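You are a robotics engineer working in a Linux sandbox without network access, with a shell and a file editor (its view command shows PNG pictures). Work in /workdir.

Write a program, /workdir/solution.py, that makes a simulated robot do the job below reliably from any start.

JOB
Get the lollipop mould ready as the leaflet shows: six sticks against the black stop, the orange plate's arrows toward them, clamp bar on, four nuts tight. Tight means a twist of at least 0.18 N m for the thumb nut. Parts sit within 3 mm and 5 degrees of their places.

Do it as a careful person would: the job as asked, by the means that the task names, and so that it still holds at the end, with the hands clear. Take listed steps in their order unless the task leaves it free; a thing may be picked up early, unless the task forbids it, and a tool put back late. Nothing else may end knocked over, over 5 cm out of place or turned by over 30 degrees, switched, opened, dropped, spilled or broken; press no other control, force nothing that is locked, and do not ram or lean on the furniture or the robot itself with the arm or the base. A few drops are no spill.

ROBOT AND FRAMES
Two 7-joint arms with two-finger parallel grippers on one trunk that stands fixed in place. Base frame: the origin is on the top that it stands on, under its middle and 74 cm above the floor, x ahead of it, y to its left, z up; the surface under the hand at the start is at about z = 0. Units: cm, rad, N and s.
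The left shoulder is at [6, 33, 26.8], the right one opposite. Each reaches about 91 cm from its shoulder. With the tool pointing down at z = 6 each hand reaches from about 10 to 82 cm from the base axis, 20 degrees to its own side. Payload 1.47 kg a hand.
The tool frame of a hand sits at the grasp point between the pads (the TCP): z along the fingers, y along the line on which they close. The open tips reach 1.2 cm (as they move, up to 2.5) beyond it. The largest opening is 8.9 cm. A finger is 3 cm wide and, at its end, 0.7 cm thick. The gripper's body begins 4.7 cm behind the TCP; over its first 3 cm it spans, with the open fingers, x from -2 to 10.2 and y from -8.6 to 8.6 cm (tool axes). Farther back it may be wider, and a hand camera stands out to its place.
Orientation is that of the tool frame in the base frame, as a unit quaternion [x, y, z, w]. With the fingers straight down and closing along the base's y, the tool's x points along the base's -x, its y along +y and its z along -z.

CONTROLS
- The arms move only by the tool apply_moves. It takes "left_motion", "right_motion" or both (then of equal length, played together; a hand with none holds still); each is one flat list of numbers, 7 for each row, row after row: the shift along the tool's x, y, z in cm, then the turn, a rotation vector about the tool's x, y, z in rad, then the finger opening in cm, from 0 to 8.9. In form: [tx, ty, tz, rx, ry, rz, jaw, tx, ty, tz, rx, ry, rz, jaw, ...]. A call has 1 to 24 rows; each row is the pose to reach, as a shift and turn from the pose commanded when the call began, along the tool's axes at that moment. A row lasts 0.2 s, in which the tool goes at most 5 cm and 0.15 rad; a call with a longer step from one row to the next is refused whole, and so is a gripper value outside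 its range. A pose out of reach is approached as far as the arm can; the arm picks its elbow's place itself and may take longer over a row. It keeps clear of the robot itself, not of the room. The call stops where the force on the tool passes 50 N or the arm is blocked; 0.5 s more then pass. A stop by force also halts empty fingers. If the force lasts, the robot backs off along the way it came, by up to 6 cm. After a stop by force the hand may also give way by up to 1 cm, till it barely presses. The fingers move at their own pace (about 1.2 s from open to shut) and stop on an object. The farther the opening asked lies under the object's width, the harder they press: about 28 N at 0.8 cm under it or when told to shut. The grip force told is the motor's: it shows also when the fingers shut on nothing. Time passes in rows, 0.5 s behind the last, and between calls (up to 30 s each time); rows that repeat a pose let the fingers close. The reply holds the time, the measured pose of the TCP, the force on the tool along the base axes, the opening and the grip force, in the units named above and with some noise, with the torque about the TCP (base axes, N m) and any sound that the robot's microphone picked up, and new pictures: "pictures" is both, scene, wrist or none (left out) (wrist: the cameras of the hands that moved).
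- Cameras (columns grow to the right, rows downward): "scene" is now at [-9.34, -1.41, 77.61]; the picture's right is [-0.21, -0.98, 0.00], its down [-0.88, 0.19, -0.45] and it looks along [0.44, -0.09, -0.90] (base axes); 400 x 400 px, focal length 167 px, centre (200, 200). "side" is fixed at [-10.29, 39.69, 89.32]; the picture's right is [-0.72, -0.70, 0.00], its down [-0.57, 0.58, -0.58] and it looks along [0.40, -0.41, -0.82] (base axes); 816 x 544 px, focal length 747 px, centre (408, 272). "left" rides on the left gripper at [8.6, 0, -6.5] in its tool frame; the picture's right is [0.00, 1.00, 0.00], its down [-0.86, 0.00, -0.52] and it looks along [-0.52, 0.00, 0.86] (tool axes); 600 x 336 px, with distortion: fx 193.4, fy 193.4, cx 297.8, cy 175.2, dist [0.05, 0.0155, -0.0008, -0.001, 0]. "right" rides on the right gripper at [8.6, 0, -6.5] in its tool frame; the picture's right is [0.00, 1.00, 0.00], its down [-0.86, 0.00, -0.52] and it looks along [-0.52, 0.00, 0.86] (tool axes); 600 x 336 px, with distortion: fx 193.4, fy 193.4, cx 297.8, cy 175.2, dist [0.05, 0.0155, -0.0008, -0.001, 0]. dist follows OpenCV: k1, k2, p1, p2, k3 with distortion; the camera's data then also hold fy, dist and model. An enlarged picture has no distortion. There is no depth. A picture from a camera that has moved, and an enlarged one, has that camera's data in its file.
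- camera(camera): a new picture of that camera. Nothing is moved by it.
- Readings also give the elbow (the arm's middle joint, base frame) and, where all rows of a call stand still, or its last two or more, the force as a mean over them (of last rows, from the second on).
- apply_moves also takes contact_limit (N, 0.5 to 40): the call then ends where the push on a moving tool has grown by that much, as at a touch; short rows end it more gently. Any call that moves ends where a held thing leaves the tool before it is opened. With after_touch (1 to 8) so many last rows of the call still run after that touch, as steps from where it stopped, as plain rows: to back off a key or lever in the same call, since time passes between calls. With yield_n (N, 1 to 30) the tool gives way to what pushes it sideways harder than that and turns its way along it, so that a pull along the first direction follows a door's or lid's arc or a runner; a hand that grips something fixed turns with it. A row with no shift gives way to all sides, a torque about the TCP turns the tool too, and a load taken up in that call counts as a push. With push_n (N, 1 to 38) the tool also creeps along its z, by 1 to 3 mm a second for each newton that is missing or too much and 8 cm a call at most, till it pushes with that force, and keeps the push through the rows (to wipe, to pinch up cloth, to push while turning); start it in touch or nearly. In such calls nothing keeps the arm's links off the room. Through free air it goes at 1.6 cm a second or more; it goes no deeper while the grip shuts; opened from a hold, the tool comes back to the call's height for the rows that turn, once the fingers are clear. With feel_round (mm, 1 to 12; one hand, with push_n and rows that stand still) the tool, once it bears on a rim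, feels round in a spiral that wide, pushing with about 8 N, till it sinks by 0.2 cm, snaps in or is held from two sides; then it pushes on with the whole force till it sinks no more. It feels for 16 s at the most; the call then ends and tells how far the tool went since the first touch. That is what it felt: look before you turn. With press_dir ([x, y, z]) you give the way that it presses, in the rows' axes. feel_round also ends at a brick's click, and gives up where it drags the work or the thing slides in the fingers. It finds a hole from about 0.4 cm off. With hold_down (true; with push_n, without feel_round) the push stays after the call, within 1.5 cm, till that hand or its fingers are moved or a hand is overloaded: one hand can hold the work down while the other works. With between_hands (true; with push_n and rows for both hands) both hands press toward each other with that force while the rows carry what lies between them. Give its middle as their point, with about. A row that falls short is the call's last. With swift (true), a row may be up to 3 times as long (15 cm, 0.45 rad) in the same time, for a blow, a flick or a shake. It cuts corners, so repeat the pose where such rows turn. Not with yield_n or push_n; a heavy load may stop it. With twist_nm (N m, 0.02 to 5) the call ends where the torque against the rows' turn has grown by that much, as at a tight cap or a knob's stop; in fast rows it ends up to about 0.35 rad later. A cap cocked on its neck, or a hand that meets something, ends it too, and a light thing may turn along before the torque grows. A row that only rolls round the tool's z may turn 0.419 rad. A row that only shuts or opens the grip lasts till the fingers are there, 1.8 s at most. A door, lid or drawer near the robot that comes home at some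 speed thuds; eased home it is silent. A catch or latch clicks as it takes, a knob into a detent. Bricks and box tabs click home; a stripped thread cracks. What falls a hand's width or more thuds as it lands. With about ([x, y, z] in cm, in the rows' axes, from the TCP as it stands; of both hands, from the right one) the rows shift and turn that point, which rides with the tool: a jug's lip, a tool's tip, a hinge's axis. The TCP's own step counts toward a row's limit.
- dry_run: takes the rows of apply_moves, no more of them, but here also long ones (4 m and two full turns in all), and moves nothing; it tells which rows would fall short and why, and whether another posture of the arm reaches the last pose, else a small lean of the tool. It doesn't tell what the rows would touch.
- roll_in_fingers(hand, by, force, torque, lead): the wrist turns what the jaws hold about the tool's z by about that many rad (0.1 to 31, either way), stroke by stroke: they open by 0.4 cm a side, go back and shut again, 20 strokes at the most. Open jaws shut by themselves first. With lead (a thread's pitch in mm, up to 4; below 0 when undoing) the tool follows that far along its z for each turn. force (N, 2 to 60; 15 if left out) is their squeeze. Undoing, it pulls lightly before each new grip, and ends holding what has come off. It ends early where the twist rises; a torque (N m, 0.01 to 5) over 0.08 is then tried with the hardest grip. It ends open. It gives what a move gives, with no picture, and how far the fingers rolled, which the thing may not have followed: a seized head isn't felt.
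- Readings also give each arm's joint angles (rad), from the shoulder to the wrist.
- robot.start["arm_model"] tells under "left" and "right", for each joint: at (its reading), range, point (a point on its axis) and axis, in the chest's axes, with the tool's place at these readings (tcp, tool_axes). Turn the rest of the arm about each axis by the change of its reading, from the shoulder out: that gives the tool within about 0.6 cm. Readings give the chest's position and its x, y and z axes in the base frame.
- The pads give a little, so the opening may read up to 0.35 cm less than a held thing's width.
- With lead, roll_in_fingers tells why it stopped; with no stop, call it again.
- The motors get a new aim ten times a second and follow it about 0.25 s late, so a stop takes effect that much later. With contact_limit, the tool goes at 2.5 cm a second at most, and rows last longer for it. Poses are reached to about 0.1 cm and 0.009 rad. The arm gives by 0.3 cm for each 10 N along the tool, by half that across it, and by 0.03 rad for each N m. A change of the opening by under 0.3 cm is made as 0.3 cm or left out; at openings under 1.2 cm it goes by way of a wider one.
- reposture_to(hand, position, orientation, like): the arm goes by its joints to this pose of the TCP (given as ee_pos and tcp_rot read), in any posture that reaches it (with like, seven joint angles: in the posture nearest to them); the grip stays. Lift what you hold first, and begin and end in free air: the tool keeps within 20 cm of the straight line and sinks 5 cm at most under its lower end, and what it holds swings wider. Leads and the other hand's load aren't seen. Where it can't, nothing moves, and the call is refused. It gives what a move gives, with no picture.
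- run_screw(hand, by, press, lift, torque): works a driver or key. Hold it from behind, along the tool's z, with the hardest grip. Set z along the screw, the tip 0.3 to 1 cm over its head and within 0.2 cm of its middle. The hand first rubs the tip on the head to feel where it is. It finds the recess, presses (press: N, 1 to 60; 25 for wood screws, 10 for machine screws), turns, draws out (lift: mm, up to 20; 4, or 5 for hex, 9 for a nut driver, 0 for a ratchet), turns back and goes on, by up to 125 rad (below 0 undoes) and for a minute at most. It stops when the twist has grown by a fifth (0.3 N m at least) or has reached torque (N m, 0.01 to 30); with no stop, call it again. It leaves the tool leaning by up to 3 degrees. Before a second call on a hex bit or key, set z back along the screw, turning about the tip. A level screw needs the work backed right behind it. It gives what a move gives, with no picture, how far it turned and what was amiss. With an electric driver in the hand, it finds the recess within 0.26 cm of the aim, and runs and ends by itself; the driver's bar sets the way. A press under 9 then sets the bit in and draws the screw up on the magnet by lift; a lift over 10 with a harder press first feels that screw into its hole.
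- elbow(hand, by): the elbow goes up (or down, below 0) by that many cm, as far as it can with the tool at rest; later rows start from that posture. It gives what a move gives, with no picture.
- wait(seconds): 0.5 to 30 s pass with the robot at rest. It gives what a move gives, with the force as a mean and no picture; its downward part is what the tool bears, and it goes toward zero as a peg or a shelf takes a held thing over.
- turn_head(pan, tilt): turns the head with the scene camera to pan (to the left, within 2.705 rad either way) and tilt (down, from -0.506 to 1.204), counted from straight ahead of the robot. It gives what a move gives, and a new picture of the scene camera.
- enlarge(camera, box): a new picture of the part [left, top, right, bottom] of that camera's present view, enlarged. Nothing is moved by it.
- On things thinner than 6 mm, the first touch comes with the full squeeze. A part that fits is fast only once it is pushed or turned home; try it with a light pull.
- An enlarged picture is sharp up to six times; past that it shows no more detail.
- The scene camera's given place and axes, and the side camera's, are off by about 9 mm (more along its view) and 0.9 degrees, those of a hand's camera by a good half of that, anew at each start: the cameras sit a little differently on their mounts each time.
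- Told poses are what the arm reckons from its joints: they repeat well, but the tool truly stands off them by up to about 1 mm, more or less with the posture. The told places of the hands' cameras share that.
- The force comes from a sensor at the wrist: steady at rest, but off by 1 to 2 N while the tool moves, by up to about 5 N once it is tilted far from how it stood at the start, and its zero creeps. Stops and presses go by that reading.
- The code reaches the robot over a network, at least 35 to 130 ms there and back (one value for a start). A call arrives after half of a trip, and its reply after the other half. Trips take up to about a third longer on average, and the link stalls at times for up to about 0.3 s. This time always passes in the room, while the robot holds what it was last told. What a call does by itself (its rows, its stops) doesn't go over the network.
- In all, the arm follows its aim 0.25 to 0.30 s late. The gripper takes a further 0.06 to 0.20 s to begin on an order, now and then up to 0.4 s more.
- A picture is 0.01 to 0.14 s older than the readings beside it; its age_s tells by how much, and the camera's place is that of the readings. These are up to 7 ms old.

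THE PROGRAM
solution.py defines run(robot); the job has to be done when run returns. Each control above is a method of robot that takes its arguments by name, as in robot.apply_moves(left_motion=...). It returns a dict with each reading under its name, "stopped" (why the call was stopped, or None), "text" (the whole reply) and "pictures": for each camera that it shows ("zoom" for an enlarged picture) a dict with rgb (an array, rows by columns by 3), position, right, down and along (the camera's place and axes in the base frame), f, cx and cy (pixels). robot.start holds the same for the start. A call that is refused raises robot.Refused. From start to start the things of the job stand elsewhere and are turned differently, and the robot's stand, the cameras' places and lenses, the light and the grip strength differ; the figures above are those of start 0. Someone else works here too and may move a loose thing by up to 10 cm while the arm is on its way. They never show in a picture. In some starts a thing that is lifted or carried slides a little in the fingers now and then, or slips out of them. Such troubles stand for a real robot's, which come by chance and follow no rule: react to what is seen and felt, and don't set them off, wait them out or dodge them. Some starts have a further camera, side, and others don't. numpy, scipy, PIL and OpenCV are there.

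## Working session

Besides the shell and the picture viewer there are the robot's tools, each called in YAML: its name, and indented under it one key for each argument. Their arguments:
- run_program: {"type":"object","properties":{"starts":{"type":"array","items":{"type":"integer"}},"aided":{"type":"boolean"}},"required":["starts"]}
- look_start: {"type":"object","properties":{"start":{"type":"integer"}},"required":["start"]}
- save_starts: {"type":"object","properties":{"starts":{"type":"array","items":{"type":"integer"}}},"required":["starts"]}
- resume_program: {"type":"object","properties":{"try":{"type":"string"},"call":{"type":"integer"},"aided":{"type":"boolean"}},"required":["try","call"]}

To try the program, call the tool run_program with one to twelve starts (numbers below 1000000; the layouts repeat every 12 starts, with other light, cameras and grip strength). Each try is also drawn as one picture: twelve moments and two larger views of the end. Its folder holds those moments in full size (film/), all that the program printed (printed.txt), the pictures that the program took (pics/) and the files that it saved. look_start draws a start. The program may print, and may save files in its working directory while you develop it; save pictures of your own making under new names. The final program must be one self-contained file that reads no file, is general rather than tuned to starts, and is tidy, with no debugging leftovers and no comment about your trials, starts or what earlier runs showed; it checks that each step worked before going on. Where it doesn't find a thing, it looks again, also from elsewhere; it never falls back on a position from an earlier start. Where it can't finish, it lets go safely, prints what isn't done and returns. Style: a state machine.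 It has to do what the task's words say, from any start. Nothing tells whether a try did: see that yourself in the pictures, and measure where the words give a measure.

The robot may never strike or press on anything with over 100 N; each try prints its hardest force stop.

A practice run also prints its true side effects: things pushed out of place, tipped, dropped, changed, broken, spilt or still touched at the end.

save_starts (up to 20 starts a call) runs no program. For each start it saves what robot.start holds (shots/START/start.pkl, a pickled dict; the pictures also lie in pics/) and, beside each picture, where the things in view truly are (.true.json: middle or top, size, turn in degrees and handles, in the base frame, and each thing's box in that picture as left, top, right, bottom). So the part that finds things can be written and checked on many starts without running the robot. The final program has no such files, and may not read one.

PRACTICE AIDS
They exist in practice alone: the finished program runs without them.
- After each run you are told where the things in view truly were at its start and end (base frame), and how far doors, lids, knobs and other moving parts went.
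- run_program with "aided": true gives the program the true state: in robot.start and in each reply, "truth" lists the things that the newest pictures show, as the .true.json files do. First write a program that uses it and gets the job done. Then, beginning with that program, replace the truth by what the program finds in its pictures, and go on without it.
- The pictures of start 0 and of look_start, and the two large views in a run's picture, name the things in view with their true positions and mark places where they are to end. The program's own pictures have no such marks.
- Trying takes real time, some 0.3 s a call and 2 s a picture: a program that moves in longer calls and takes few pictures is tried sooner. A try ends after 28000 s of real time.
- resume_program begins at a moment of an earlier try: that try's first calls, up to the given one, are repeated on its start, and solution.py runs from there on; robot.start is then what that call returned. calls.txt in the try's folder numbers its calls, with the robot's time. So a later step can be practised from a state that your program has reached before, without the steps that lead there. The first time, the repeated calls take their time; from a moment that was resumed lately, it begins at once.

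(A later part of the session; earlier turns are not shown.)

```bash
cd /workdir && cat src/a_geometry.py src/b_kinematics.py src/e_arm.py
```

```text
"""Gets the lollipop mould ready: six sticks, the orange plate, the clamp bar, four tight nuts.

Lengths are in cm and angles in rad.  A pose is a 4 x 4 matrix in the robot's base frame.
"""
from itertools import islice, product

import cv2
import numpy as np
from scipy.ndimage import gaussian_filter1d, map_coordinates, maximum_filter1d
from scipy.optimize import least_squares
from scipy.spatial.transform import Rotation


class Trouble(Exception):
    """A step did not work out."""


# ------------------------------------------------------------------------------------ geometry

def pose(place=(0, 0, 0), turn=(0, 0, 0)):
    matrix = np.eye(4)
    matrix[:3, :3] = cv2.Rodrigues(np.array(turn, float))[0]
    matrix[:3, 3] = place
    return matrix


def flat(place, yaw):
    return pose(place, (0, 0, yaw))


def shifted(matrix, by):
    return pose(by) @ matrix


def raised(matrix, by):
    return shifted(matrix, (0, 0, by))


def inverse(matrix):
    return np.linalg.inv(matrix)


def apply(matrix, points):
    return np.asarray(points, float) @ matrix[:3, :3].T + matrix[:3, 3]


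def turn_of(matrix):
    return Rotation.from_matrix(matrix[..., :3, :3]).as_rotvec()


def yaw_of(matrix):
    """The heading of a pose, taken from its y axis."""
    return np.arctan2(-matrix[0, 1], matrix[1, 1])


def level(matrix):
    return flat(matrix[:3, 3], yaw_of(matrix))


def spun(matrix, yaw):
    return matrix @ flat((0, 0, 0), yaw)


def gap(a, b):
    return np.linalg.norm(a[:3, 3] - b[:3, 3])


def angle_between(a, b):
    return np.linalg.norm(turn_of(inverse(a) @ b))


def between(a, b, share):
    change = inverse(a) @ b
    return a @ pose(share * change[:3, 3], share * turn_of(change))


def wrap(angle):
    return (angle + np.pi) % (2 * np.pi) - np.pi


def unit(vectors):
    return vectors / (np.linalg.norm(vectors, axis=-1, keepdims=True) + 1e-12)


def downward(place, yaw, lean=0.0):
    """A tool pose with the fingers down, leaning about the line on which they close."""
    return flat(place, yaw) @ pose(turn=(0, np.pi + lean, 0))


def lean_of(tool):
    upright = inverse(level(tool)) @ tool
    return np.arctan2(-upright[0, 2], -upright[2, 2])


def segment_distance(points, a, b):
    along = b - a
    share = np.sum((points - a) * along, -1) / np.sum(along * along, -1)
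    return np.linalg.norm(points - a - np.clip(share, 0, 1)[..., None] * along, axis=-1)

# ---------------------------------------------------------------------------------- kinematics

# Balls (x, y, z, radius in the tool frame) that cover the hand, its camera and the wrist, with
# the room that the robot's own guard keeps round them.
HAND_BALLS = np.array([[0, 0, -0.7, 4.4], [0, 4.5, -4.6, 2.9], [0, -4.5, -4.6, 2.9],
                       [9.1, 0, -8.6, 2.9], [2.7, 0, -9.8, 4], [-1.5, 0, -16.5, 5.3],
                       [0, 0, -15.7, 6.1], [0, 0, -24, 5.3]])
GUARD_ROOM = 1.5
CAMERA_FOOT = np.array([9.9, 0, -5.7, 1])
NEAR_ZONE = 40.0        # Tall things stand farther out than this, and farther than the work.
MAST = [((0, 0, 0), (0, 0, 4.5), 4.5), ((0, 0, 10), (-11, 0, 78), 2.5)]


def hand_balls(tools, load):
    """The middles, at each pose of the tool, and the radii of the balls round hand and load."""
    balls = np.vstack([HAND_BALLS, *load])
    middles = np.einsum("nij,kj->nki", tools[:, :3, :3], balls[:, :3]) + tools[:, None, :3, 3]
    return middles, balls[:, 3]


class Chain:
    """The joints of one arm; every method takes many postures at once."""

    def __init__(self, model, chest):
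        self.zero = np.array(model["at"])
        self.axes = unit(np.array(model["axis"]))
        self.points = np.array(model["point"]) + chest
        self.tool = pose(np.array(model["tcp"]) + chest,
                         turn_of(np.array(model["tool_axes"]).T))
        self.low, self.high = np.array(model["range"]).T
        self.shoulder = self.points[0]
        self.sense = self.axes[0, 2]

    def forward(self, q):
        """The joints' axes, points on them, and the tool's pose."""
        frame = np.tile(np.eye(4), (len(q), 1, 1))
        step = frame.copy()
        axes, points = [], []
        for axis, point, angle in zip(self.axes, self.points, (q - self.zero).T):
            axes.append(frame[:, :3, :3] @ axis)
            points.append(frame[:, :3, :3] @ point + frame[:, :3, 3])
            step[:, :3, :3] = Rotation.from_rotvec(angle[:, None] * axis).as_matrix()
            step[:, :3, 3] = point - step[:, :3, :3] @ point
            frame = frame @ step
        return np.stack(axes, 1), np.stack(points, 1), frame @ self.tool

    def solve(self, goals, q, rounds=30):
        """Postures near q that put the tool at the goals, and which of them really do."""
        for _ in range(rounds):
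            axes, points, tools = self.forward(q)
            error = np.c_[(goals - tools)[:, :3, 3] / 30,
                          turn_of(goals[:, :3, :3] @ tools[:, :3, :3].transpose(0, 2, 1))]
            levers = np.cross(axes, tools[:, None, :3, 3] - points) / 30
            columns = np.concatenate([levers, axes], -1)
            ease = 0.5 * (np.clip(q, self.low + 0.3, self.high - 0.3) - q)
            wanted = error - np.einsum("nji,nj->ni", columns, ease)
            gram = columns.transpose(0, 2, 1) @ columns + 1e-4 * np.eye(6)
            change = ease + (columns @ np.linalg.solve(gram, wanted[..., None]))[..., 0]
            q = q + change / np.maximum(1, np.abs(change).max(1, keepdims=True) / 0.4)
        return q, np.linalg.norm(error, axis=1) < 0.005

    def bearing(self, place):
        return np.arctan2(place[1] - self.shoulder[1], place[0] - self.shoulder[0])

    def seed(self, goal, swing):
        """A rough posture for the goal, with the elbow swung to one side."""
        bearing = self.bearing(goal[:3, 3])
        roll = wrap(np.pi - self.sense * (yaw_of(goal) - bearing))
        return [self.sense * bearing - swing, -0.3, swing, 2.3, 0, 1.0, roll]

    def trunk(self, axes):
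        """Capsules (end, end, radius) for the column and for the motor beside the shoulder."""
        return [(self.shoulder * (1, 1, 0), self.shoulder, 6.0),
                (self.shoulder, self.shoulder + 8 * self.sense * axes[..., 1:2, :], 6.3)]

    def links(self, q):
        """Capsules that cover the arm in one posture."""
        axes, points, tools = self.forward(q[None])
        shoulder, elbow, wrist = points[0, [0, 3, 4]]
        return self.trunk(axes[0]) + [(shoulder, elbow, 6.0), (elbow, wrist, 6.0),
                                      (wrist, tools[0, :3, 3], 8.0)]

    def clearance(self, q, capsules, load, ends=None):
        """How far hand, load and forearm stay from the capsules, their trunk and the back row.

        The back row is taken to leave room round the tool, or else round the ends of its way.
        """
        axes, points, tools = self.forward(q)
        hand, radii = hand_balls(tools, load)
        elbow, wrist = points[:, 3:4], points[:, 4:5]
        balls = np.concatenate([hand, wrist, (elbow + wrist) / 2, elbow], 1)
        radii = np.r_[radii, 5.0, 6.0, 7.0]
        gaps = [segment_distance(balls, np.array(a, float), np.array(b, float)) - radius - radii
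                for a, b, radius in capsules]
        for a, b, radius in self.trunk(axes) + [(self.shoulder, points[:, 2:3], 5.0)]:
            gaps.append(segment_distance(balls[:, :-2], a, b) - radius - radii[:-2])
        limit = NEAR_ZONE
        for end in [tools[:, None, :3, 3]] if ends is None else ends:
            aside = np.maximum(np.abs(balls[..., 1] - end[..., 1]) - 15, 0)
            limit = np.maximum(limit, end[..., 0] + 5 - 0.5 * aside)
        limit = np.where(np.abs(balls[..., 1]) > 40, limit + 8, limit) + 0.45 * balls[..., 2]
        return np.concatenate(gaps + [limit - balls[..., 0] - radii + GUARD_ROOM], 1).min(1)

    def slack(self, q):
        return np.minimum(q - self.low, self.high - q).min(1)

# ----------------------------------------------------------------------------------------- arm

WIDE_OPEN = 8.9
CRUISE_HEIGHT = 12.0    # Of the TCP, for moves by the joints, which may sag on the way.
CARRY_HEIGHT = 8.6      # Of the TCP, for guided moves: a load just clears the studs.
SWINGS = (0, 0.9, -0.9, 1.7, -1.7)
PARKED = np.array([-2.3, 0.05, 1.5, 2.25, 0, 0.85, -0.5])    # The shoulder's motor faces outward.


class Arm:
    """One arm with its gripper and camera."""

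    def __init__(self, robot, side):
        self.robot, self.side = robot, side
        self.sign = 1 if side == "left" else -1
        self.chain = Chain(robot.start["arm_model"][side], np.array(robot.start["chest position"]))
        self.read(robot.start)
        self.aim = self.tool                        # The commanded pose.
        self.jaw, self.still = WIDE_OPEN, False
        self.resting = self.chain.links(self.q)     # Where it is while the other arm works.
        self.other = None
        self.mould = None
        self.load = []
        self.lens = robot.start["pictures"][side]
        self.told_mount = inverse(self.tool) @ told_camera(self.lens)
        self.mount = self.told_mount.copy()
        self.calibrated = False

    def read(self, reply):
        turn = Rotation.from_quat(reply[self.side + "_tcp_rot"]).as_rotvec()
        self.tool = pose(reply[self.side + "_ee_pos"], turn)
        self.q = np.array(reply[self.side + "_joint angles"])
        self.width = reply[self.side + "_grip_width"]
        self.force = np.array(reply[self.side + "_contact_force"])
        self.torque = np.array(reply[self.side + "_wrist_torque"])
        return reply

    # Planning

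    def margin(self, q, ends=None):
        """1 for a comfortable posture, 0 at a joint's limit or at an obstacle."""
        foot = (self.chain.forward(q)[2] @ CAMERA_FOOT)[:, :3]
        floor = 2.2
        if self.mould is not None:
            floor = np.where(MOULD.covers(self.mould, foot, 2.5), 4.6, floor)
        room = self.chain.clearance(q, MAST + self.other.resting, self.load, ends)
        margins = [self.chain.slack(q) / 0.25, room / 2, (foot[:, 2] - floor) / 1.5]
        return np.min(margins, 0).clip(max=1)

    def postures(self, goals):
        """Postures for each goal with each swing of the elbow, and their margins."""
        seeds = np.array([self.chain.seed(goal, swing) for goal in goals for swing in SWINGS])
        q, reached = self.chain.solve(np.repeat(goals, len(SWINGS), 0), seeds)
        scores = np.where(reached, self.margin(q) - 0.03 * np.abs(q[:, 2]), -9)
        return q.reshape(len(goals), -1, 7), scores.reshape(len(goals), -1)

    def rate(self, goals):
        """The best posture for each goal, and its margin (below 0 where there is none).

        A goal low over the table also has to leave room for the way down to it.
        """
        q, scores = self.postures(goals)
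        above = [raised(goal, max(0, CRUISE_HEIGHT - goal[2, 3])) for goal in goals]
        scores = np.minimum(scores, self.postures(above)[1])
        return q[np.arange(len(q)), scores.argmax(1)], scores.max(1)

    def first_good(self, goals):
        """The earliest goal that is comfortable to reach, or else the best one."""
        scores = np.minimum(self.rate(goals)[1], 0.6)
        return goals[np.argmax(scores - 1e-3 * np.arange(len(goals)))]

    def polar(self, tool, q):
        """Radius, bearing, height, roll and lean; the roll is unwrapped like the last joint."""
        bearing = self.chain.bearing(tool[:3, 3])
        roll = self.chain.sense * (np.pi - q[6])
        roll += wrap(yaw_of(tool) - bearing - roll)
        return np.array([np.hypot(*(tool[:2, 3] - self.chain.shoulder[:2])), bearing, tool[2, 3],
                         roll, lean_of(tool)])

    def arc(self, stops):
        """Poses, a row apart, that swing round the shoulder through the polar stops."""
        def tool_at(radius, bearing, height, roll, lean):
            place = self.chain.shoulder[:2] + radius * np.array([np.cos(bearing), np.sin(bearing)])
            return downward((*place, height), bearing + roll, lean)

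        poses = []
        for a, b in zip(stops, stops[1:]):
            out, around, up, roll, lean = b - a
            length = np.linalg.norm([out, around * max(a[0], b[0]), up])
            count = int(np.ceil(max(length / 4.5, np.hypot(around + roll, lean) / 0.135) - 0.02))
            poses += [tool_at(*stop) for stop in np.linspace(a, b, count + 1)[1:]]
        return poses

    def is_clear(self, q, goal):
        """Whether a way through these postures is free, or no tighter than its own ends."""
        margins = self.margin(np.vstack([self.q, q]), [self.tool[:3, 3], goal[:3, 3]])
        return margins.min() > min(0.1, margins[0] - 0.1, margins[-1] - 0.1)

    def in_reach(self, poses):
        """Asks the robot itself whether it can follow the poses from where it stands."""
        poses = np.array(poses)
        if len(poses) > 24:
            poses = poses[np.linspace(0, len(poses) - 1, 24).astype(int)]
        reply = self.robot.dry_run(**{self.side + "_motion": self.rows(poses, self.jaw)})
        return "short" not in reply["text"]

    # Moving

    def rows(self, poses, jaw):
        steps = inverse(self.aim) @ np.array(poses)
        turns = turn_of(steps)
        for last, turn in zip(turns, turns[1:]):
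            other_way = turn - 2 * np.pi * unit(turn)
            if np.linalg.norm(other_way - last) < np.linalg.norm(turn - last):
                turn[:] = other_way
        return np.c_[steps[:, :3, 3], turns, np.full(len(steps), jaw)].ravel().tolist()

    def send(self, rows, **options):
        """Plays rows and tells why they were stopped, if they were."""
        reply = self.read(self.robot.apply_moves(**{self.side + "_motion": rows}, **options))
        pivot = pose(options.get("about", (0, 0, 0)))
        self.aim = self.aim @ pivot @ pose(rows[-7:-4], rows[-4:-1]) @ inverse(pivot)
        if reply["stopped"] or not self.is_at(self.aim):
            self.aim = self.tool
        self.jaw, self.still = rows[-1], False
        return reply["stopped"]

    def settle(self):
        """Lets the arm come to rest, and takes up any drift between its aim and its pose."""
        if not self.still:
            self.read(self.robot.wait(seconds=0.5))
            self.aim, self.still = between(self.aim, self.tool, 0.3), True

    def follow(self, poses, jaw=None, **options):
        """Goes through the poses; tells whether it got to the last one unhindered."""
        for part in np.array_split(np.array(poses), (len(poses) + 21) // 22):
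            stopped = self.send(self.rows(part, self.jaw if jaw is None else jaw), **options)
            if stopped or not self.is_at(part[-1]):
                return False
        return True

    def is_at(self, goal):
        return gap(self.tool, goal) < 0.7 and angle_between(self.tool, goal) < 0.04

    def straight(self, goals, step=4.0):
        poses = []
        for a, b in zip([self.aim, *goals], goals):
            count = int(max(gap(a, b) / step, angle_between(a, b) / 0.135)) + 1
            poses += [between(a, b, share) for share in np.arange(1, count + 1) / count]
        return poses

    def move(self, *goals, jaw=None):
        """Straight moves through free air."""
        if not self.follow(self.straight(goals), jaw):
            raise Trouble(f"the {self.side} hand was stopped on its way")

    def feel(self, goal, force, step=0.15):
        """A slow straight move that ends at a touch; tells whether there was one."""
        return not self.follow(self.straight([goal], step), contact_limit=force)

    def wiggle(self, radius, force):
        """Presses down while it goes round a small circle, so that a hole can find its stud."""
        middle = self.aim
        ring = [shifted(middle, (radius * np.cos(angle), radius * np.sin(angle), 0))
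                for angle in np.linspace(0, 3 * np.pi, 14)]
        self.send(self.rows(ring + [middle], self.jaw), push_n=force,
                  press_dir=(-middle[2, :3]).tolist())
        self.aim = raised(middle, self.tool[2, 3] - middle[2, 3])

    def rise(self, height):
        if self.aim[2, 3] < height - 0.5:
            self.move(raised(self.aim, height - self.aim[2, 3]))

    def fingers(self, jaw):
        if abs(jaw - self.jaw) > 0.01:
            self.send([0, 0, 0, 0, 0, 0, jaw])

    def glide(self, goal, posture, onward):
        """A guided move, low and level: direct, or by open ground where the hand turns freely."""
        start, end = self.polar(self.tool, self.q), self.polar(goal, posture)
        top = max(start[2], end[2], CARRY_HEIGHT)
        up, over = np.r_[start[:2], top, start[3:]], np.r_[end[:2], top, end[3:]]
        hub = [28, np.clip((start[1] + end[1]) / 2, -0.9, 0.9), top]
        if min(start[2], end[2]) > CARRY_HEIGHT - 0.5:
            up, over = start, end
        for stops in ([up, over], [up, np.r_[hub, start[3:]], np.r_[hub, end[3:]], over]):
            poses = self.arc([start, *stops, end])[:-1] + [goal]
            q, reached = self.chain.solve(np.array(poses),
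                                          np.linspace(self.q, posture, len(poses) + 1)[1:])
            if reached.all() and self.is_clear(q, goal) and self.in_reach(poses + onward):
                if not self.follow(poses):
                    raise Trouble(f"the {self.side} hand was stopped on its way")
                return True
        return False

    def swing(self, goal, posture):
        """A move by the joints, which also settles where the elbow goes."""
        self.rise(CRUISE_HEIGHT)
        above = raised(goal, max(0, CRUISE_HEIGHT - goal[2, 3]))
        end = self.chain.solve(above[None], posture[None])[0][0]

        def is_free(stops):
            q = np.vstack(np.linspace([self.q, *stops], [*stops, end], 16, axis=1))
            tools = self.chain.forward(q)[2]
            balls, radii = hand_balls(tools, self.load)
            return (tools[:, 2, 3].min() > CARRY_HEIGHT and (balls[..., 2] - radii).min() > 2.5
                    and self.is_clear(q, above))

        for stops in islice(filter(is_free, self.ways(above, end)), 8):
            if all(map(self.reposture, stops)) and self.reposture(end, above):
                if not self.is_at(goal):
                    self.move(goal)
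                return True
        return False

    def ways(self, goal, end):
        """Lists of postures that may lead to the end posture: plain ones first, then detours."""
        first, last = (np.array([self.chain.sense * np.clip(self.chain.bearing(tool[:3, 3]), -1, 1),
                                 -0.5, 0, 2.45, 0, 1.2, q[6]])
                       for tool, q in ((self.tool, self.q), (goal, end)))
        yield from ([], [(first + last) / 2], [first], [last], [first, last])
        chance = np.random.default_rng(0)
        for spread in np.linspace(0.15, 0.8, 100):
            aside = chance.normal(0, spread, 7)
            yield [(self.q + end) / 2 + aside]
            yield [(self.q + first) / 2 + aside, first, last]
            yield [first, last, (last + end) / 2 + aside]

    def reposture(self, posture, goal=None):
        goal = self.chain.forward(posture[None])[2][0] if goal is None else goal
        try:
            reply = self.read(self.robot.reposture_to(
                hand=self.side, position=goal[:3, 3].tolist(), like=posture.tolist(),
                orientation=Rotation.from_matrix(goal[:3, :3]).as_quat().tolist()))
        except self.robot.Refused:
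            return False
        self.aim, self.still = self.tool, False
        if reply["stopped"] or not self.is_at(goal):
            raise Trouble(f"the {self.side} hand was stopped on its way")
        return True

    def travel(self, goal, onward=(), posture=None):
        """Takes the tool to the goal, in a posture from which it can reach the onward poses."""
        onward = list(onward)
        if posture is None:
            q, scores = self.postures([goal] + onward)
            if scores.min(0).max() < 0:
                raise Trouble(f"the {self.side} hand cannot get to {goal[:3, 3].round(1)}")
            posture = q[0, scores.min(0).argmax()]
        for _ in range(3):
            near = gap(self.tool, goal) < 15 and np.abs(posture - self.q)[:6].max() < 0.8
            guided = bool(self.load) or near
            if (guided and self.glide(goal, posture, onward) or self.swing(goal, posture)
                    or not guided and self.glide(goal, posture, onward)):
                return
            self.retreat()
        raise Trouble(f"the {self.side} hand finds no way to {goal[:3, 3].round(1)}")

    def retreat(self):
        """A short level move to where the arm has most room."""
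        goals = np.array([shifted(self.aim, (6 * np.cos(angle), 6 * np.sin(angle), 0))
                          for angle in np.radians(np.arange(0, 360, 30))])
        q, reached = self.chain.solve(goals, np.tile(self.q, (len(goals), 1)))
        room = self.chain.clearance(q, MAST + self.other.resting, self.load)
        self.move(goals[np.argmax(np.where(reached & (self.chain.slack(q) > 0.05), room, -9))])

    def park(self):
        if np.abs(self.q - PARKED).max() > 0.5:
            goal = self.chain.forward(PARKED[None])[2][0]
            if not self.swing(goal, PARKED):
                self.travel(downward(goal[:3, 3], self.chain.bearing(goal[:3, 3])))
                self.swing(goal, PARKED)
        self.resting = self.chain.links(self.q)

    # Looking

    def camera_at(self, target, distance, yaw, lean):
        """The tool pose from which the camera looks straight at the target."""
        tool = downward((0, 0, 0), yaw, lean)
        return shifted(tool, np.array(target) - apply(tool @ self.mount, (0, 0, distance)))

    def look(self, points=None):
        """A picture that just takes in the points; without points, a wide one."""
        self.settle()
        height, width = self.lens["rgb"].shape[:2]
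        size = np.array([width, height])
        middle, span = size / 2, 0.85
        if points is not None:
            local = apply(inverse(self.tool @ self.mount), points)
            rays = np.clip(local[:, :2] / np.maximum(local[:, 2:], 0.1), -2, 2)
            rays *= 1 + self.lens.get("dist", [0])[0] * np.sum(rays ** 2, 1, keepdims=True)
            pixels = np.clip(self.lens["f"] * rays + (self.lens["cx"], self.lens["cy"]), 0, size)
            middle = (pixels.min(0) + pixels.max(0)) / 2
            span = np.clip(1.1 * np.max(np.ptp(pixels, axis=0) / size), 1 / 6, 1)
        corner = np.clip(middle - span * size / 2, 0, size - span * size)
        box = np.r_[corner, corner + span * size].round().astype(int).tolist()
        picture = self.robot.enlarge(camera=self.side, box=box)["pictures"]["zoom"]
        return View(picture, self.tool, self.mount, self.width)

    def look_twice(self, points=None):
        """Pictures of the points from here and from a step aside, which tell their height."""
        first = self.look(points)
        sides = np.array([self.aim @ pose((x, y, 0)) for x in (0, 3, -3) for y in (5, -5)])
        q, reached = self.chain.solve(sides, np.tile(self.q, (len(sides), 1)))
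        scores = np.where(reached, self.margin(q), -9)
        self.move(sides[np.argmax(scores[:2] if scores[:2].max() > 0.3 else scores)])
        return [first, self.look(points)]
```

```bash
cd /workdir && cat src/f_driver.py src/c_vision.py
```

```text
# ------------------------------------------------------------------------------------ screwing

NUT_SEAT = 3.0          # Height of a tight nut's underside.
TIGHT = 0.21            # N m; the job asks for 0.18.
NUT_GRIP = next(NUT.grips())


class Driver:
    """Turns a nut about its stud with strokes of the hand that all start at the same yaw."""

    def __init__(self, arm, foot, first, sweep):
        self.arm, self.foot, self.first, self.sweep = arm, foot.copy(), first, sweep
        self.turned = 0.0
        self.idle_twist = 0.0

    @staticmethod
    def sweeps(arm, foot):
        """Stretches (first yaw, angle, first posture) through which the hand can turn there."""
        step = np.pi / 18
        yaws = -np.arange(0, 2 * np.pi, step)
        q, scores = arm.postures([flat((*foot[:2], NUT_SEAT), yaw) @ NUT_GRIP for yaw in yaws])
        for swing in range(len(SWINGS)):
            jump = np.abs(np.roll(q[:, swing], -1, 0) - q[:, swing]).max(1)
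            good = scores[:, swing] > 0.2
            onward = np.tile(good & np.roll(good, -1) & (jump < 0.45), 2)
            for start in np.flatnonzero((onward & ~np.roll(onward, 1))[:len(yaws)]):
                steps = min(np.argmin(onward[start:]), 28)
                if steps >= 2:
                    yield yaws[start], steps * step, q[start, swing]

    def tool_at(self, turned):
        return flat(self.foot, self.first - turned) @ NUT_GRIP

    def twist(self):
        """The torque with which the nut resists."""
        return self.arm.torque[2] - self.idle_twist

    def angle(self):
        """How far the hand is into its stroke."""
        middle = self.sweep / 2
        return middle + wrap(yaw_of(self.tool_at(middle)) - yaw_of(self.arm.tool))

    def roll(self, angle, step, sink=0.0, **options):
        """Turns the hand clockwise about its own axis."""
        count = int(abs(angle) / step) + 1
        rows = [(0, 0, share * sink, 0, 0, share * angle, self.arm.jaw)
                for share in np.arange(1, count + 1) / count]
        return self.arm.send(np.ravel(rows).tolist(), **options)

    def regrip(self):
        """Opens, goes back to the start of the stroke and shuts on the nut again."""
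        arm, start = self.arm, self.tool_at(0)
        arm.fingers(NUT.size[0] + 1.0)
        if self.angle() > 0.05:
            self.roll(-self.angle(), 0.4)
        if gap(arm.aim, start) > 0.05 or angle_between(arm.aim, start) > 0.02:
            arm.move(start)
        self.idle_twist = arm.torque[2]
        arm.fingers(0)
        if abs(arm.width - NUT.size[0]) > 0.3:
            raise Trouble("the fingers did not find the nut on its stud")

    def stroke(self, angle, step, torque=None):
        """Turns the held nut on; given a torque, it ends and tells if the nut resists with that."""
        if self.angle() > self.sweep - 0.15:
            self.regrip()
        before = self.angle()
        angle = min(angle, self.sweep - before)
        lead = THREAD_PITCH / (2 * np.pi) * (self.foot[2] > NUT_SEAT)
        limit = {"twist_nm": max(0.02, torque - self.twist())} if torque else {}
        stopped = self.roll(angle, step, lead * angle, **limit)
        gained = self.angle() - before
        if "torque" not in (stopped or "") and (stopped or gained < angle / 3):
            raise Trouble("the hand was stopped while turning")
        self.turned += gained
        self.foot[2] -= lead * gained
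        return bool(stopped)

    def take_hold(self):
        arm = self.arm
        arm.move(raised(self.tool_at(0), 4), raised(self.tool_at(0), 1.6))
        if arm.feel(self.tool_at(0), 5, step=0.3):
            raise Trouble("the fingers met something on the way down")
        while not arm.in_reach([self.tool_at(turned) for turned in np.linspace(0, self.sweep, 16)]):
            self.sweep *= 0.8
            if self.sweep < 0.25:
                raise Trouble("the hand has no room to turn it")
        self.regrip()

    def run_down(self):
        while not self.stroke(self.sweep, 0.4, 0.1):
            if self.turned > 9 * 2 * np.pi:
                raise Trouble("it does not take its thread")

    def tighten(self):
        """Turns the nut till it resists with the torque asked for, then on till the pads slip."""
        if not any(self.stroke(0.5, 0.05, TIGHT) for _ in range(8)):
            raise Trouble("it does not get tight")
        enough = self.turned + 1.4
        while self.turned < enough:
            self.stroke(0.8, 0.05)
        self.arm.fingers(NUT.size[0] + 1.0)
# -------------------------------------------------------------------------------------- vision

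TABLE_TINT = np.array([0.75, 1, 0.835])


def told_camera(picture):
    axes = np.array([picture["right"], picture["down"], picture["along"]]).T
    return pose(picture["position"], turn_of(axes))


def fingertip(opening):
    """How far the fingertips stand beyond the TCP."""
    return np.interp(opening, [0, 2, 3, 4.5, 6, 7.5, 8.9],
                     [2.45, 2.54, 2.52, 2.39, 2.14, 1.76, 1.22])


def ramp(value, zero, one):
    return np.clip((value - zero) / (one - zero), 0, 1)


def sample(image, pixels):
    """The image's colours at an array of pixel places."""
    where = [pixels[..., 1], pixels[..., 0]]
    return np.stack([map_coordinates(image[..., channel], where, order=1, mode="nearest")
                     for channel in range(3)], -1)


def balanced(rgb):
    """The picture without its colour cast, in units of the green table's brightness."""
    rgb = rgb.astype(np.float32) + 1
    shares = rgb / rgb[..., 1:2]
    table = (shares[..., 0] < 0.83) & (shares[..., 2] < 0.97) & (rgb[..., 1] > 25)
    if table.sum() < 200:
        return rgb / np.median(rgb)
    return rgb * TABLE_TINT / np.median(shares[table], 0) / np.median(rgb[table][:, 1])


def colours(rgb):
    """How much each pixel of a plan looks like each material, from 0 to 1."""
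    red, green, blue = np.moveaxis(balanced(rgb), -1, 0)
    table = ramp((green - red) / (green + 0.1), 0.07, 0.14) * ramp(green / (blue + 0.01), 0.92, 1.0)
    warm = (red - blue) / (red + blue + 0.2)
    yellow = (green - blue) / (np.abs(red - blue) + 0.01)
    neutral = (1 - table) * ramp(warm, 0.22, 0.12)
    cream = (255 * ramp(np.where(neutral > 0.5, warm, -1), -0.15, 0.15)).astype(np.uint8)
    creamier = 0.3 / 255 * (cream.astype(float) - cv2.medianBlur(cream, 15))
    return {"any": 1 - table,
            "cream": neutral * ramp(red, 0.9, 1.4) * ramp(creamier, 0.008, 0.025),
            "black": neutral * ramp(green, 0.75, 0.55),
            "orange": ramp(warm, 0.35, 0.5) * ramp(yellow, 0.75, 0.65),
            "brass": ramp(warm, 0.25, 0.4) * ramp(yellow, 0.56, 0.66)}


class View:
    """An enlarged picture of a hand's camera, with the tool's pose at that time."""

    def __init__(self, picture, tool, mount, opening):
        self.rgb, self.focal = picture["rgb"], picture["f"]
        self.centre = np.array([picture["cx"], picture["cy"]]) - 0.5
        self.size = np.array(self.rgb.shape[1::-1])
        self.tool, self.mount, self.opening = tool, mount, opening
        self.tone = cv2.GaussianBlur(self.rgb.astype(np.float32) / 255, (0, 0), 0.8)
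        tip, inner = fingertip(opening), opening / 2 - 0.1
        self.screens = [(tool, (-4, -6, -15), (4, 6, -4.3))]
        for side in (-1, 1):
            for thickness, end in ((1.1, tip + 0.1), (3.0, tip - 2.6)):
                y = sorted([side * inner, side * (inner + thickness)])
                self.screens.append((tool, (-1.7, y[0], -5), (1.7, y[1], end)))

    @property
    def camera(self):
        return self.tool @ self.mount

    def project(self, points):
        local = apply(inverse(self.camera), points)
        return self.focal * local[..., :2] / np.maximum(local[..., 2:], 0.1) + self.centre

    def shows(self, points, boxes=()):
        """Which points lie in the picture, with no finger or box (pose, low, high) before them."""
        pixels = self.project(points)
        shown = np.all((pixels > 3) & (pixels < self.size - 4), -1)
        for frame, low, high in [*self.screens, *boxes]:
            eye = apply(inverse(frame), self.camera[:3, 3])
            rays = apply(inverse(frame), points) - eye + 1e-9
            a, b = (np.array(low) - eye) / rays, (np.array(high) - eye) / rays
            enter, leave = np.minimum(a, b).max(-1), np.maximum(a, b).min(-1)
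            shown &= ~((enter < np.minimum(leave, 0.995) - 0.002) & (leave > 0))
        return shown

    def plan(self, low, high, height, scale):
        """The level patch between two corners seen from straight above, and what of it shows."""
        x, y = (np.arange(a, b, 1 / scale) for a, b in zip(low, high))
        points = np.stack(np.broadcast_arrays(x[None], y[:, None], height), -1)
        pixels = self.project(points).astype(np.float32)
        return cv2.remap(self.rgb, pixels, None, cv2.INTER_LINEAR), self.shows(points), points

    def edge_strength(self, pixels, normals, reach):
        """Contrast across each normal, at every half pixel out to the reach."""
        steps = np.arange(-reach - 0.5, reach + 0.6, 0.5)
        across = pixels[:, None] + steps[None, :, None] * normals[:, None]
        sideways = normals[:, None, ::-1] * (-1, 1)
        tones = np.mean([sample(self.tone, across + k * sideways) for k in (-1.5, 0, 1.5)], 0)
        brightness = tones.mean((1, 2))[:, None] + 0.02
        return np.linalg.norm(tones[:, 2:] - tones[:, :-2], axis=-1) / (2 * np.sqrt(brightness))


def line(a, b, spacing=0.5):
    """Edge samples: rows of a point and the edge's direction there."""
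    a, b = np.array(a, float), np.array(b, float)
    count = max(2, round(np.linalg.norm(b - a) / spacing))
    shares = (np.arange(count)[:, None] + 0.5) / count
    return np.c_[a + (b - a) * shares, np.tile(unit(b - a), (count, 1))]


def circle(centre, radius, count, span=np.pi):
    angles = span * (2 * (np.arange(count) + 0.5) / count - 1)
    out = np.c_[np.cos(angles), np.sin(angles), 0 * angles]
    return np.c_[np.array(centre) + radius * out, np.cross((0, 0, 1), out)]


def rectangle(x, y, z, spacings=(0.25, 0.6)):
    return np.vstack([line((x[0], end, z), (x[1], end, z), spacings[0]) for end in y]
                     + [line((side, y[0], z), (side, y[1], z), spacings[1]) for side in x])


def moved(rows, by):
    return np.c_[apply(by, rows[:, :3]), rows[:, 3:] @ by[:3, :3].T]


class Shape:
    """What a rigid thing looks like: fixed edges, round rods, and boxes that hide things."""

    def __init__(self, edges, rods=(), boxes=()):
        self.edges, self.rods, self.boxes = np.vstack(edges), list(rods), list(boxes)

    def joined(self, other, place):
        return Shape([self.edges, moved(other.edges, place)],
                     self.rods + [(moved(axis, place), radius) for axis, radius in other.rods],
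                     self.boxes + other.solid(place))

    def outline(self, eye):
        """The edges, with the rods' outlines as they are seen from the eye."""
        rows = [self.edges]
        for axis, radius in self.rods:
            side = np.cross(axis[:, 3:], eye - axis[:, :3])
            lift = np.minimum(radius / np.linalg.norm(side, axis=1, keepdims=True), 1)
            toward = lift * np.cross(unit(side), axis[:, 3:])
            aside = np.sqrt(1 - lift ** 2) * unit(side)
            rows += [np.c_[axis[:, :3] + radius * (toward + sign * aside), axis[:, 3:]]
                     for sign in (-1, 1)]
        return np.vstack(rows)

    def solid(self, place):
        return [(place @ frame, low, high) for frame, low, high in self.boxes]

    def height_at(self, points, spare=0.0):
        """How high the boxes stand at or just beside each point."""
        heights = np.zeros(points.shape[:-1])
        for frame, low, high in self.boxes:
            local = apply(inverse(frame), points)[..., :2]
            inside = np.all((local + spare > low[:2]) & (local - spare < high[:2]), -1)
            heights = np.maximum(heights, inside * (frame[2, 3] + high[2]))
        return heights


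class Fit:
    """Moves a shape, within a spread of its guessed pose, onto the edges in some views.

    The spread is the doubt in x, y, z and in the turns about them, in the shape's own axes.
    The support is the share of the visible outline that ends up on an edge.
    """

    def __init__(self, shape, guess, spread, views, hidden_by=()):
        self.shape, self.views, self.hidden_by = shape, views, list(hidden_by)
        self.guess, self.spread = guess, np.array(spread) + 1e-6
        self.change, self.support = np.zeros(6), 0.0
        for share in (1, 0.5, 0.25):
            self.search(share)
        for reach in (4, 3, 2, 2):
            self.polish(reach)

    @property
    def place(self):
        return self.guess @ pose(self.change[:3], self.change[3:])

    def samples(self, view):
        """The visible outline: its points, their normals in the picture, and how they shift."""
        place = self.place
        relative = inverse(view.camera) @ place
        rows = self.shape.outline(inverse(relative)[:3, 3])
        rows = rows[view.shows(apply(place, rows[:, :3]), self.shape.solid(place) + self.hidden_by)]
        points, directions = np.split(moved(rows, relative), 2, 1)
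        plane = np.cross(points, directions)
        plane /= np.linalg.norm(plane[:, :2], axis=1, keepdims=True)
        slope = view.focal * plane / points[:, 2:] @ relative[:3, :3]
        return (apply(place, rows[:, :3]), plane[:, :2], np.c_[slope, np.cross(rows[:, :3], slope)])

    def probe(self, reach=None, share=1):
        """The contrast across every sample, out to the reach or as far as the spread goes."""
        found = [self.samples(view) for view in self.views]
        shifts = np.vstack([entry[2] for entry in found])
        if reach is None:
            sway = np.linalg.norm(shifts * self.spread * share, axis=1)
            reach = int(np.clip(1.3 * np.percentile(np.r_[sway, 0], 90), 2, 80))
        strength = np.vstack([view.edge_strength(view.project(points), normals, reach)
                              for view, (points, normals, _) in zip(self.views, found)])
        return strength, shifts, reach

    def search(self, share):
        """Tries many changes at once and keeps the one that puts most samples on edges."""
        strength, shifts, reach = self.probe(share=share)
        if reach <= 2 or len(strength) < 10:
            return
        merit = maximum_filter1d(strength / (strength + 0.04), 1 + 2 * (reach // 5), axis=1)
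        merit = gaussian_filter1d(merit, 1 + reach / 6, axis=1)
        tries = np.random.default_rng(0).uniform(-1, 1, (3000, 6)) * self.spread * share
        tries[0] = 0
        columns = np.clip(np.rint(2 * (tries @ shifts.T + reach)), 0, 4 * reach).astype(int)
        self.change += tries[np.argmax(merit[np.arange(len(merit)), columns].mean(1))]

    def polish(self, reach):
        """Robust least squares on the nearest clear edge of each sample."""
        strength, shifts, _ = self.probe(reach)
        self.support = 0.0
        if len(strength) < 10:
            return
        steps = np.linspace(-reach, reach, strength.shape[1])
        best = 1 + np.argmax((strength * np.exp(-0.5 * (steps / reach) ** 2))[:, 1:-1], 1)
        before, peak, after = (strength[np.arange(len(best)), best + k] for k in (-1, 0, 1))
        bend = np.minimum(before - 2 * peak + after, -1e-9)
        offsets = steps[best] + 0.5 * np.clip(0.5 * (before - after) / bend, -1, 1)
        clear = ramp(peak, 0.01, 0.025) * (np.abs(offsets) < reach - 0.1)
        step = np.zeros(6)
        for _ in range(6):
            weights = clear / (1 + ((offsets - shifts @ step) / (reach / 4)) ** 2)
            normal = shifts.T @ (weights[:, None] * shifts) + np.diag(self.spread ** -2)
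            step = np.linalg.solve(normal, shifts.T @ (weights * offsets)
                                   - self.change * self.spread ** -2)
        self.change += step
        self.support = np.mean(clear * ramp(np.abs(offsets - shifts @ step), 1.5, 0.7))


def true_mount(fits, told):
    """The camera's pose on the hand and the mould's pose that agree with all single-view fits."""
    sights = []
    for fit in fits:
        view = fit.views[0]
        points = fit.samples(view)[0][::4]
        sights.append((view.tool, apply(inverse(fit.place), points),
                       unit(apply(inverse(view.camera), points))))
    guess = flat((*fits[0].place[:2, 3], 0), yaw_of(fits[0].place))
    spread = np.array([0.6, 0.6, 1, 0.01, 0.01, 0.01, 9, 9, 0.05, 0.002, 0.002, 1])

    def poses(x):
        return told @ pose(x[:3], x[3:6]), guess @ pose(x[6:9], x[9:])

    def misfit(x):
        mount, place = poses(x)
        errors = [unit(apply(inverse(tool @ mount) @ place, points)) - rays
                  for tool, points, rays in sights]
        return np.r_[np.vstack(errors).ravel() / 0.005, x / spread]

    result = least_squares(misfit, np.zeros(12), x_scale=spread)
    return (*poses(result.x), 0.005 * np.sqrt(np.mean(result.fun[:-12] ** 2)))


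def best_fit(shape, guess, usual, unusual, views, hidden_by=(), floor=-np.inf):
    """The fit within the usual spread, unless one within the unusual spread is clearly better.

    The shape's origin cannot lie under the floor.  Only its small ends tell where a stick is
    along its axis, so it is also tried at every place there.
    """
    def fitted(start, spread):
        fit = Fit(shape, start, spread, views, hidden_by)
        fit.support *= fit.place[2, 3] > floor - 0.4
        return fit

    def better(fit, starts, spread, clearly):
        if fit.support + clearly >= 1:
            return fit
        other = max((fitted(start, spread) for start in starts), key=lambda other: other.support)
        return other if other.support > fit.support + clearly else fit

    margin = 0.1 if len(views) == 1 else 0.03
    higher = raised(guess, max(0, floor + 0.7 * unusual[2] - guess[2, 3]))
    fit = better(fitted(guess, usual), [higher], unusual, 0.11 if shape is STICK else margin)
    if shape is STICK:
        fit = better(fit, [fit.place @ pose((0, y, 0)) for y in np.arange(-2, 2.1, 0.25)],
                     np.minimum(unusual, (0.05, 0.15, 0.1, 0.02, 0, 0.01)), margin)
    return fit


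def spot(view, part, height):
    """Level poses, best first, of patches at that height with the part's size and colour."""
    width, length = part.size
    scale = 3 if length > 20 else 6
    reach = 1.5 * (view.camera[2, 3] - height)
    middle = view.tool[:2, 3]
    rgb, shown, points = view.plan(np.maximum(middle - reach, (-10, -80)),
                                   np.minimum(middle + reach, (62, 80)), height, scale)
    likeness = np.where(shown, colours(rgb)[part.colour], 0.3).astype(np.float32)
    half = int(scale * (np.hypot(width, length) / 2 + 1.5))
    grid = np.stack(np.meshgrid(*[np.arange(-half, half + 1) / scale] * 2), -1)
    best, best_yaw = np.zeros(shown.shape), np.zeros(shown.shape)
    for yaw in np.radians(np.arange(-90, 90, 3 if width != length else 180)):
        local = np.abs(grid @ flat((0, 0, 0), yaw)[:2, :2])
        beyond = ((local - (width / 2, length / 2)).max(-1) if width != length
                  else np.linalg.norm(local, axis=-1) - width / 2)
        core = ramp(beyond, 0.5 / scale, -0.5 / scale)
        ring = (beyond > 0.3) & (beyond < 1.5)
        score = cv2.filter2D(likeness, -1, core / core.sum() - ring / ring.sum(),
                             borderType=cv2.BORDER_CONSTANT)
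        best_yaw[score > best] = yaw
        best = np.maximum(best, score)
    places = []
    while best.max() > part.least_score and len(places) < 12:
        peak = np.unravel_index(np.argmax(best), best.shape)
        places.append(flat(points[peak], best_yaw[peak]))
        local = np.abs(apply(inverse(places[-1]), points)[..., :2])
        best[(local < 0.8 * np.array(part.size) + 0.5).all(-1)] = 0
    return places


def sightings(views, part):
    """Fits of the part wherever two views agree that it lies on or just above the table."""
    eyes = [view.camera[:3, 3] for view in views]
    first, second = (spot(view, part, part.rest_height + part.middle) for view in views)
    fits = []
    for a, b in product(first, second):
        rays = np.c_[a[:3, 3] - eyes[0], eyes[1] - b[:3, 3]]
        shares = np.linalg.lstsq(rays, eyes[1] - eyes[0], rcond=None)[0]
        miss = np.linalg.norm(eyes[0] + rays @ shares - eyes[1])
        height = eyes[0][2] + shares[0] * rays[2, 0] - part.middle
        if (miss > 0.5 + part.size[1] / 20 or not -3 < height < 6
                or abs(np.sin(yaw_of(a) - yaw_of(b))) > 0.15):
            continue
        guesses = []
        for z in {np.clip(height, 0, part.rest_height + more) for more in (1, 4)}:
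            place = eyes[0] + rays[:, 0] * (z + part.middle - eyes[0][2]) / rays[2, 0]
            guesses += [flat((*place[:2], z), yaw_of(a) + turn) for turn in part.sides]
        spreads = part.spread(1.2, 1.2), part.spread(1.2, 2, 0.2)
        fits.append(max((best_fit(part, guess, *spreads, views) for guess in guesses),
                        key=lambda fit: fit.support))
    return [fit for fit in sorted(fits, key=lambda fit: -fit.support)
            if fit.support > 0.55 and fit.place[2, 3] + part.middle < 5]
```

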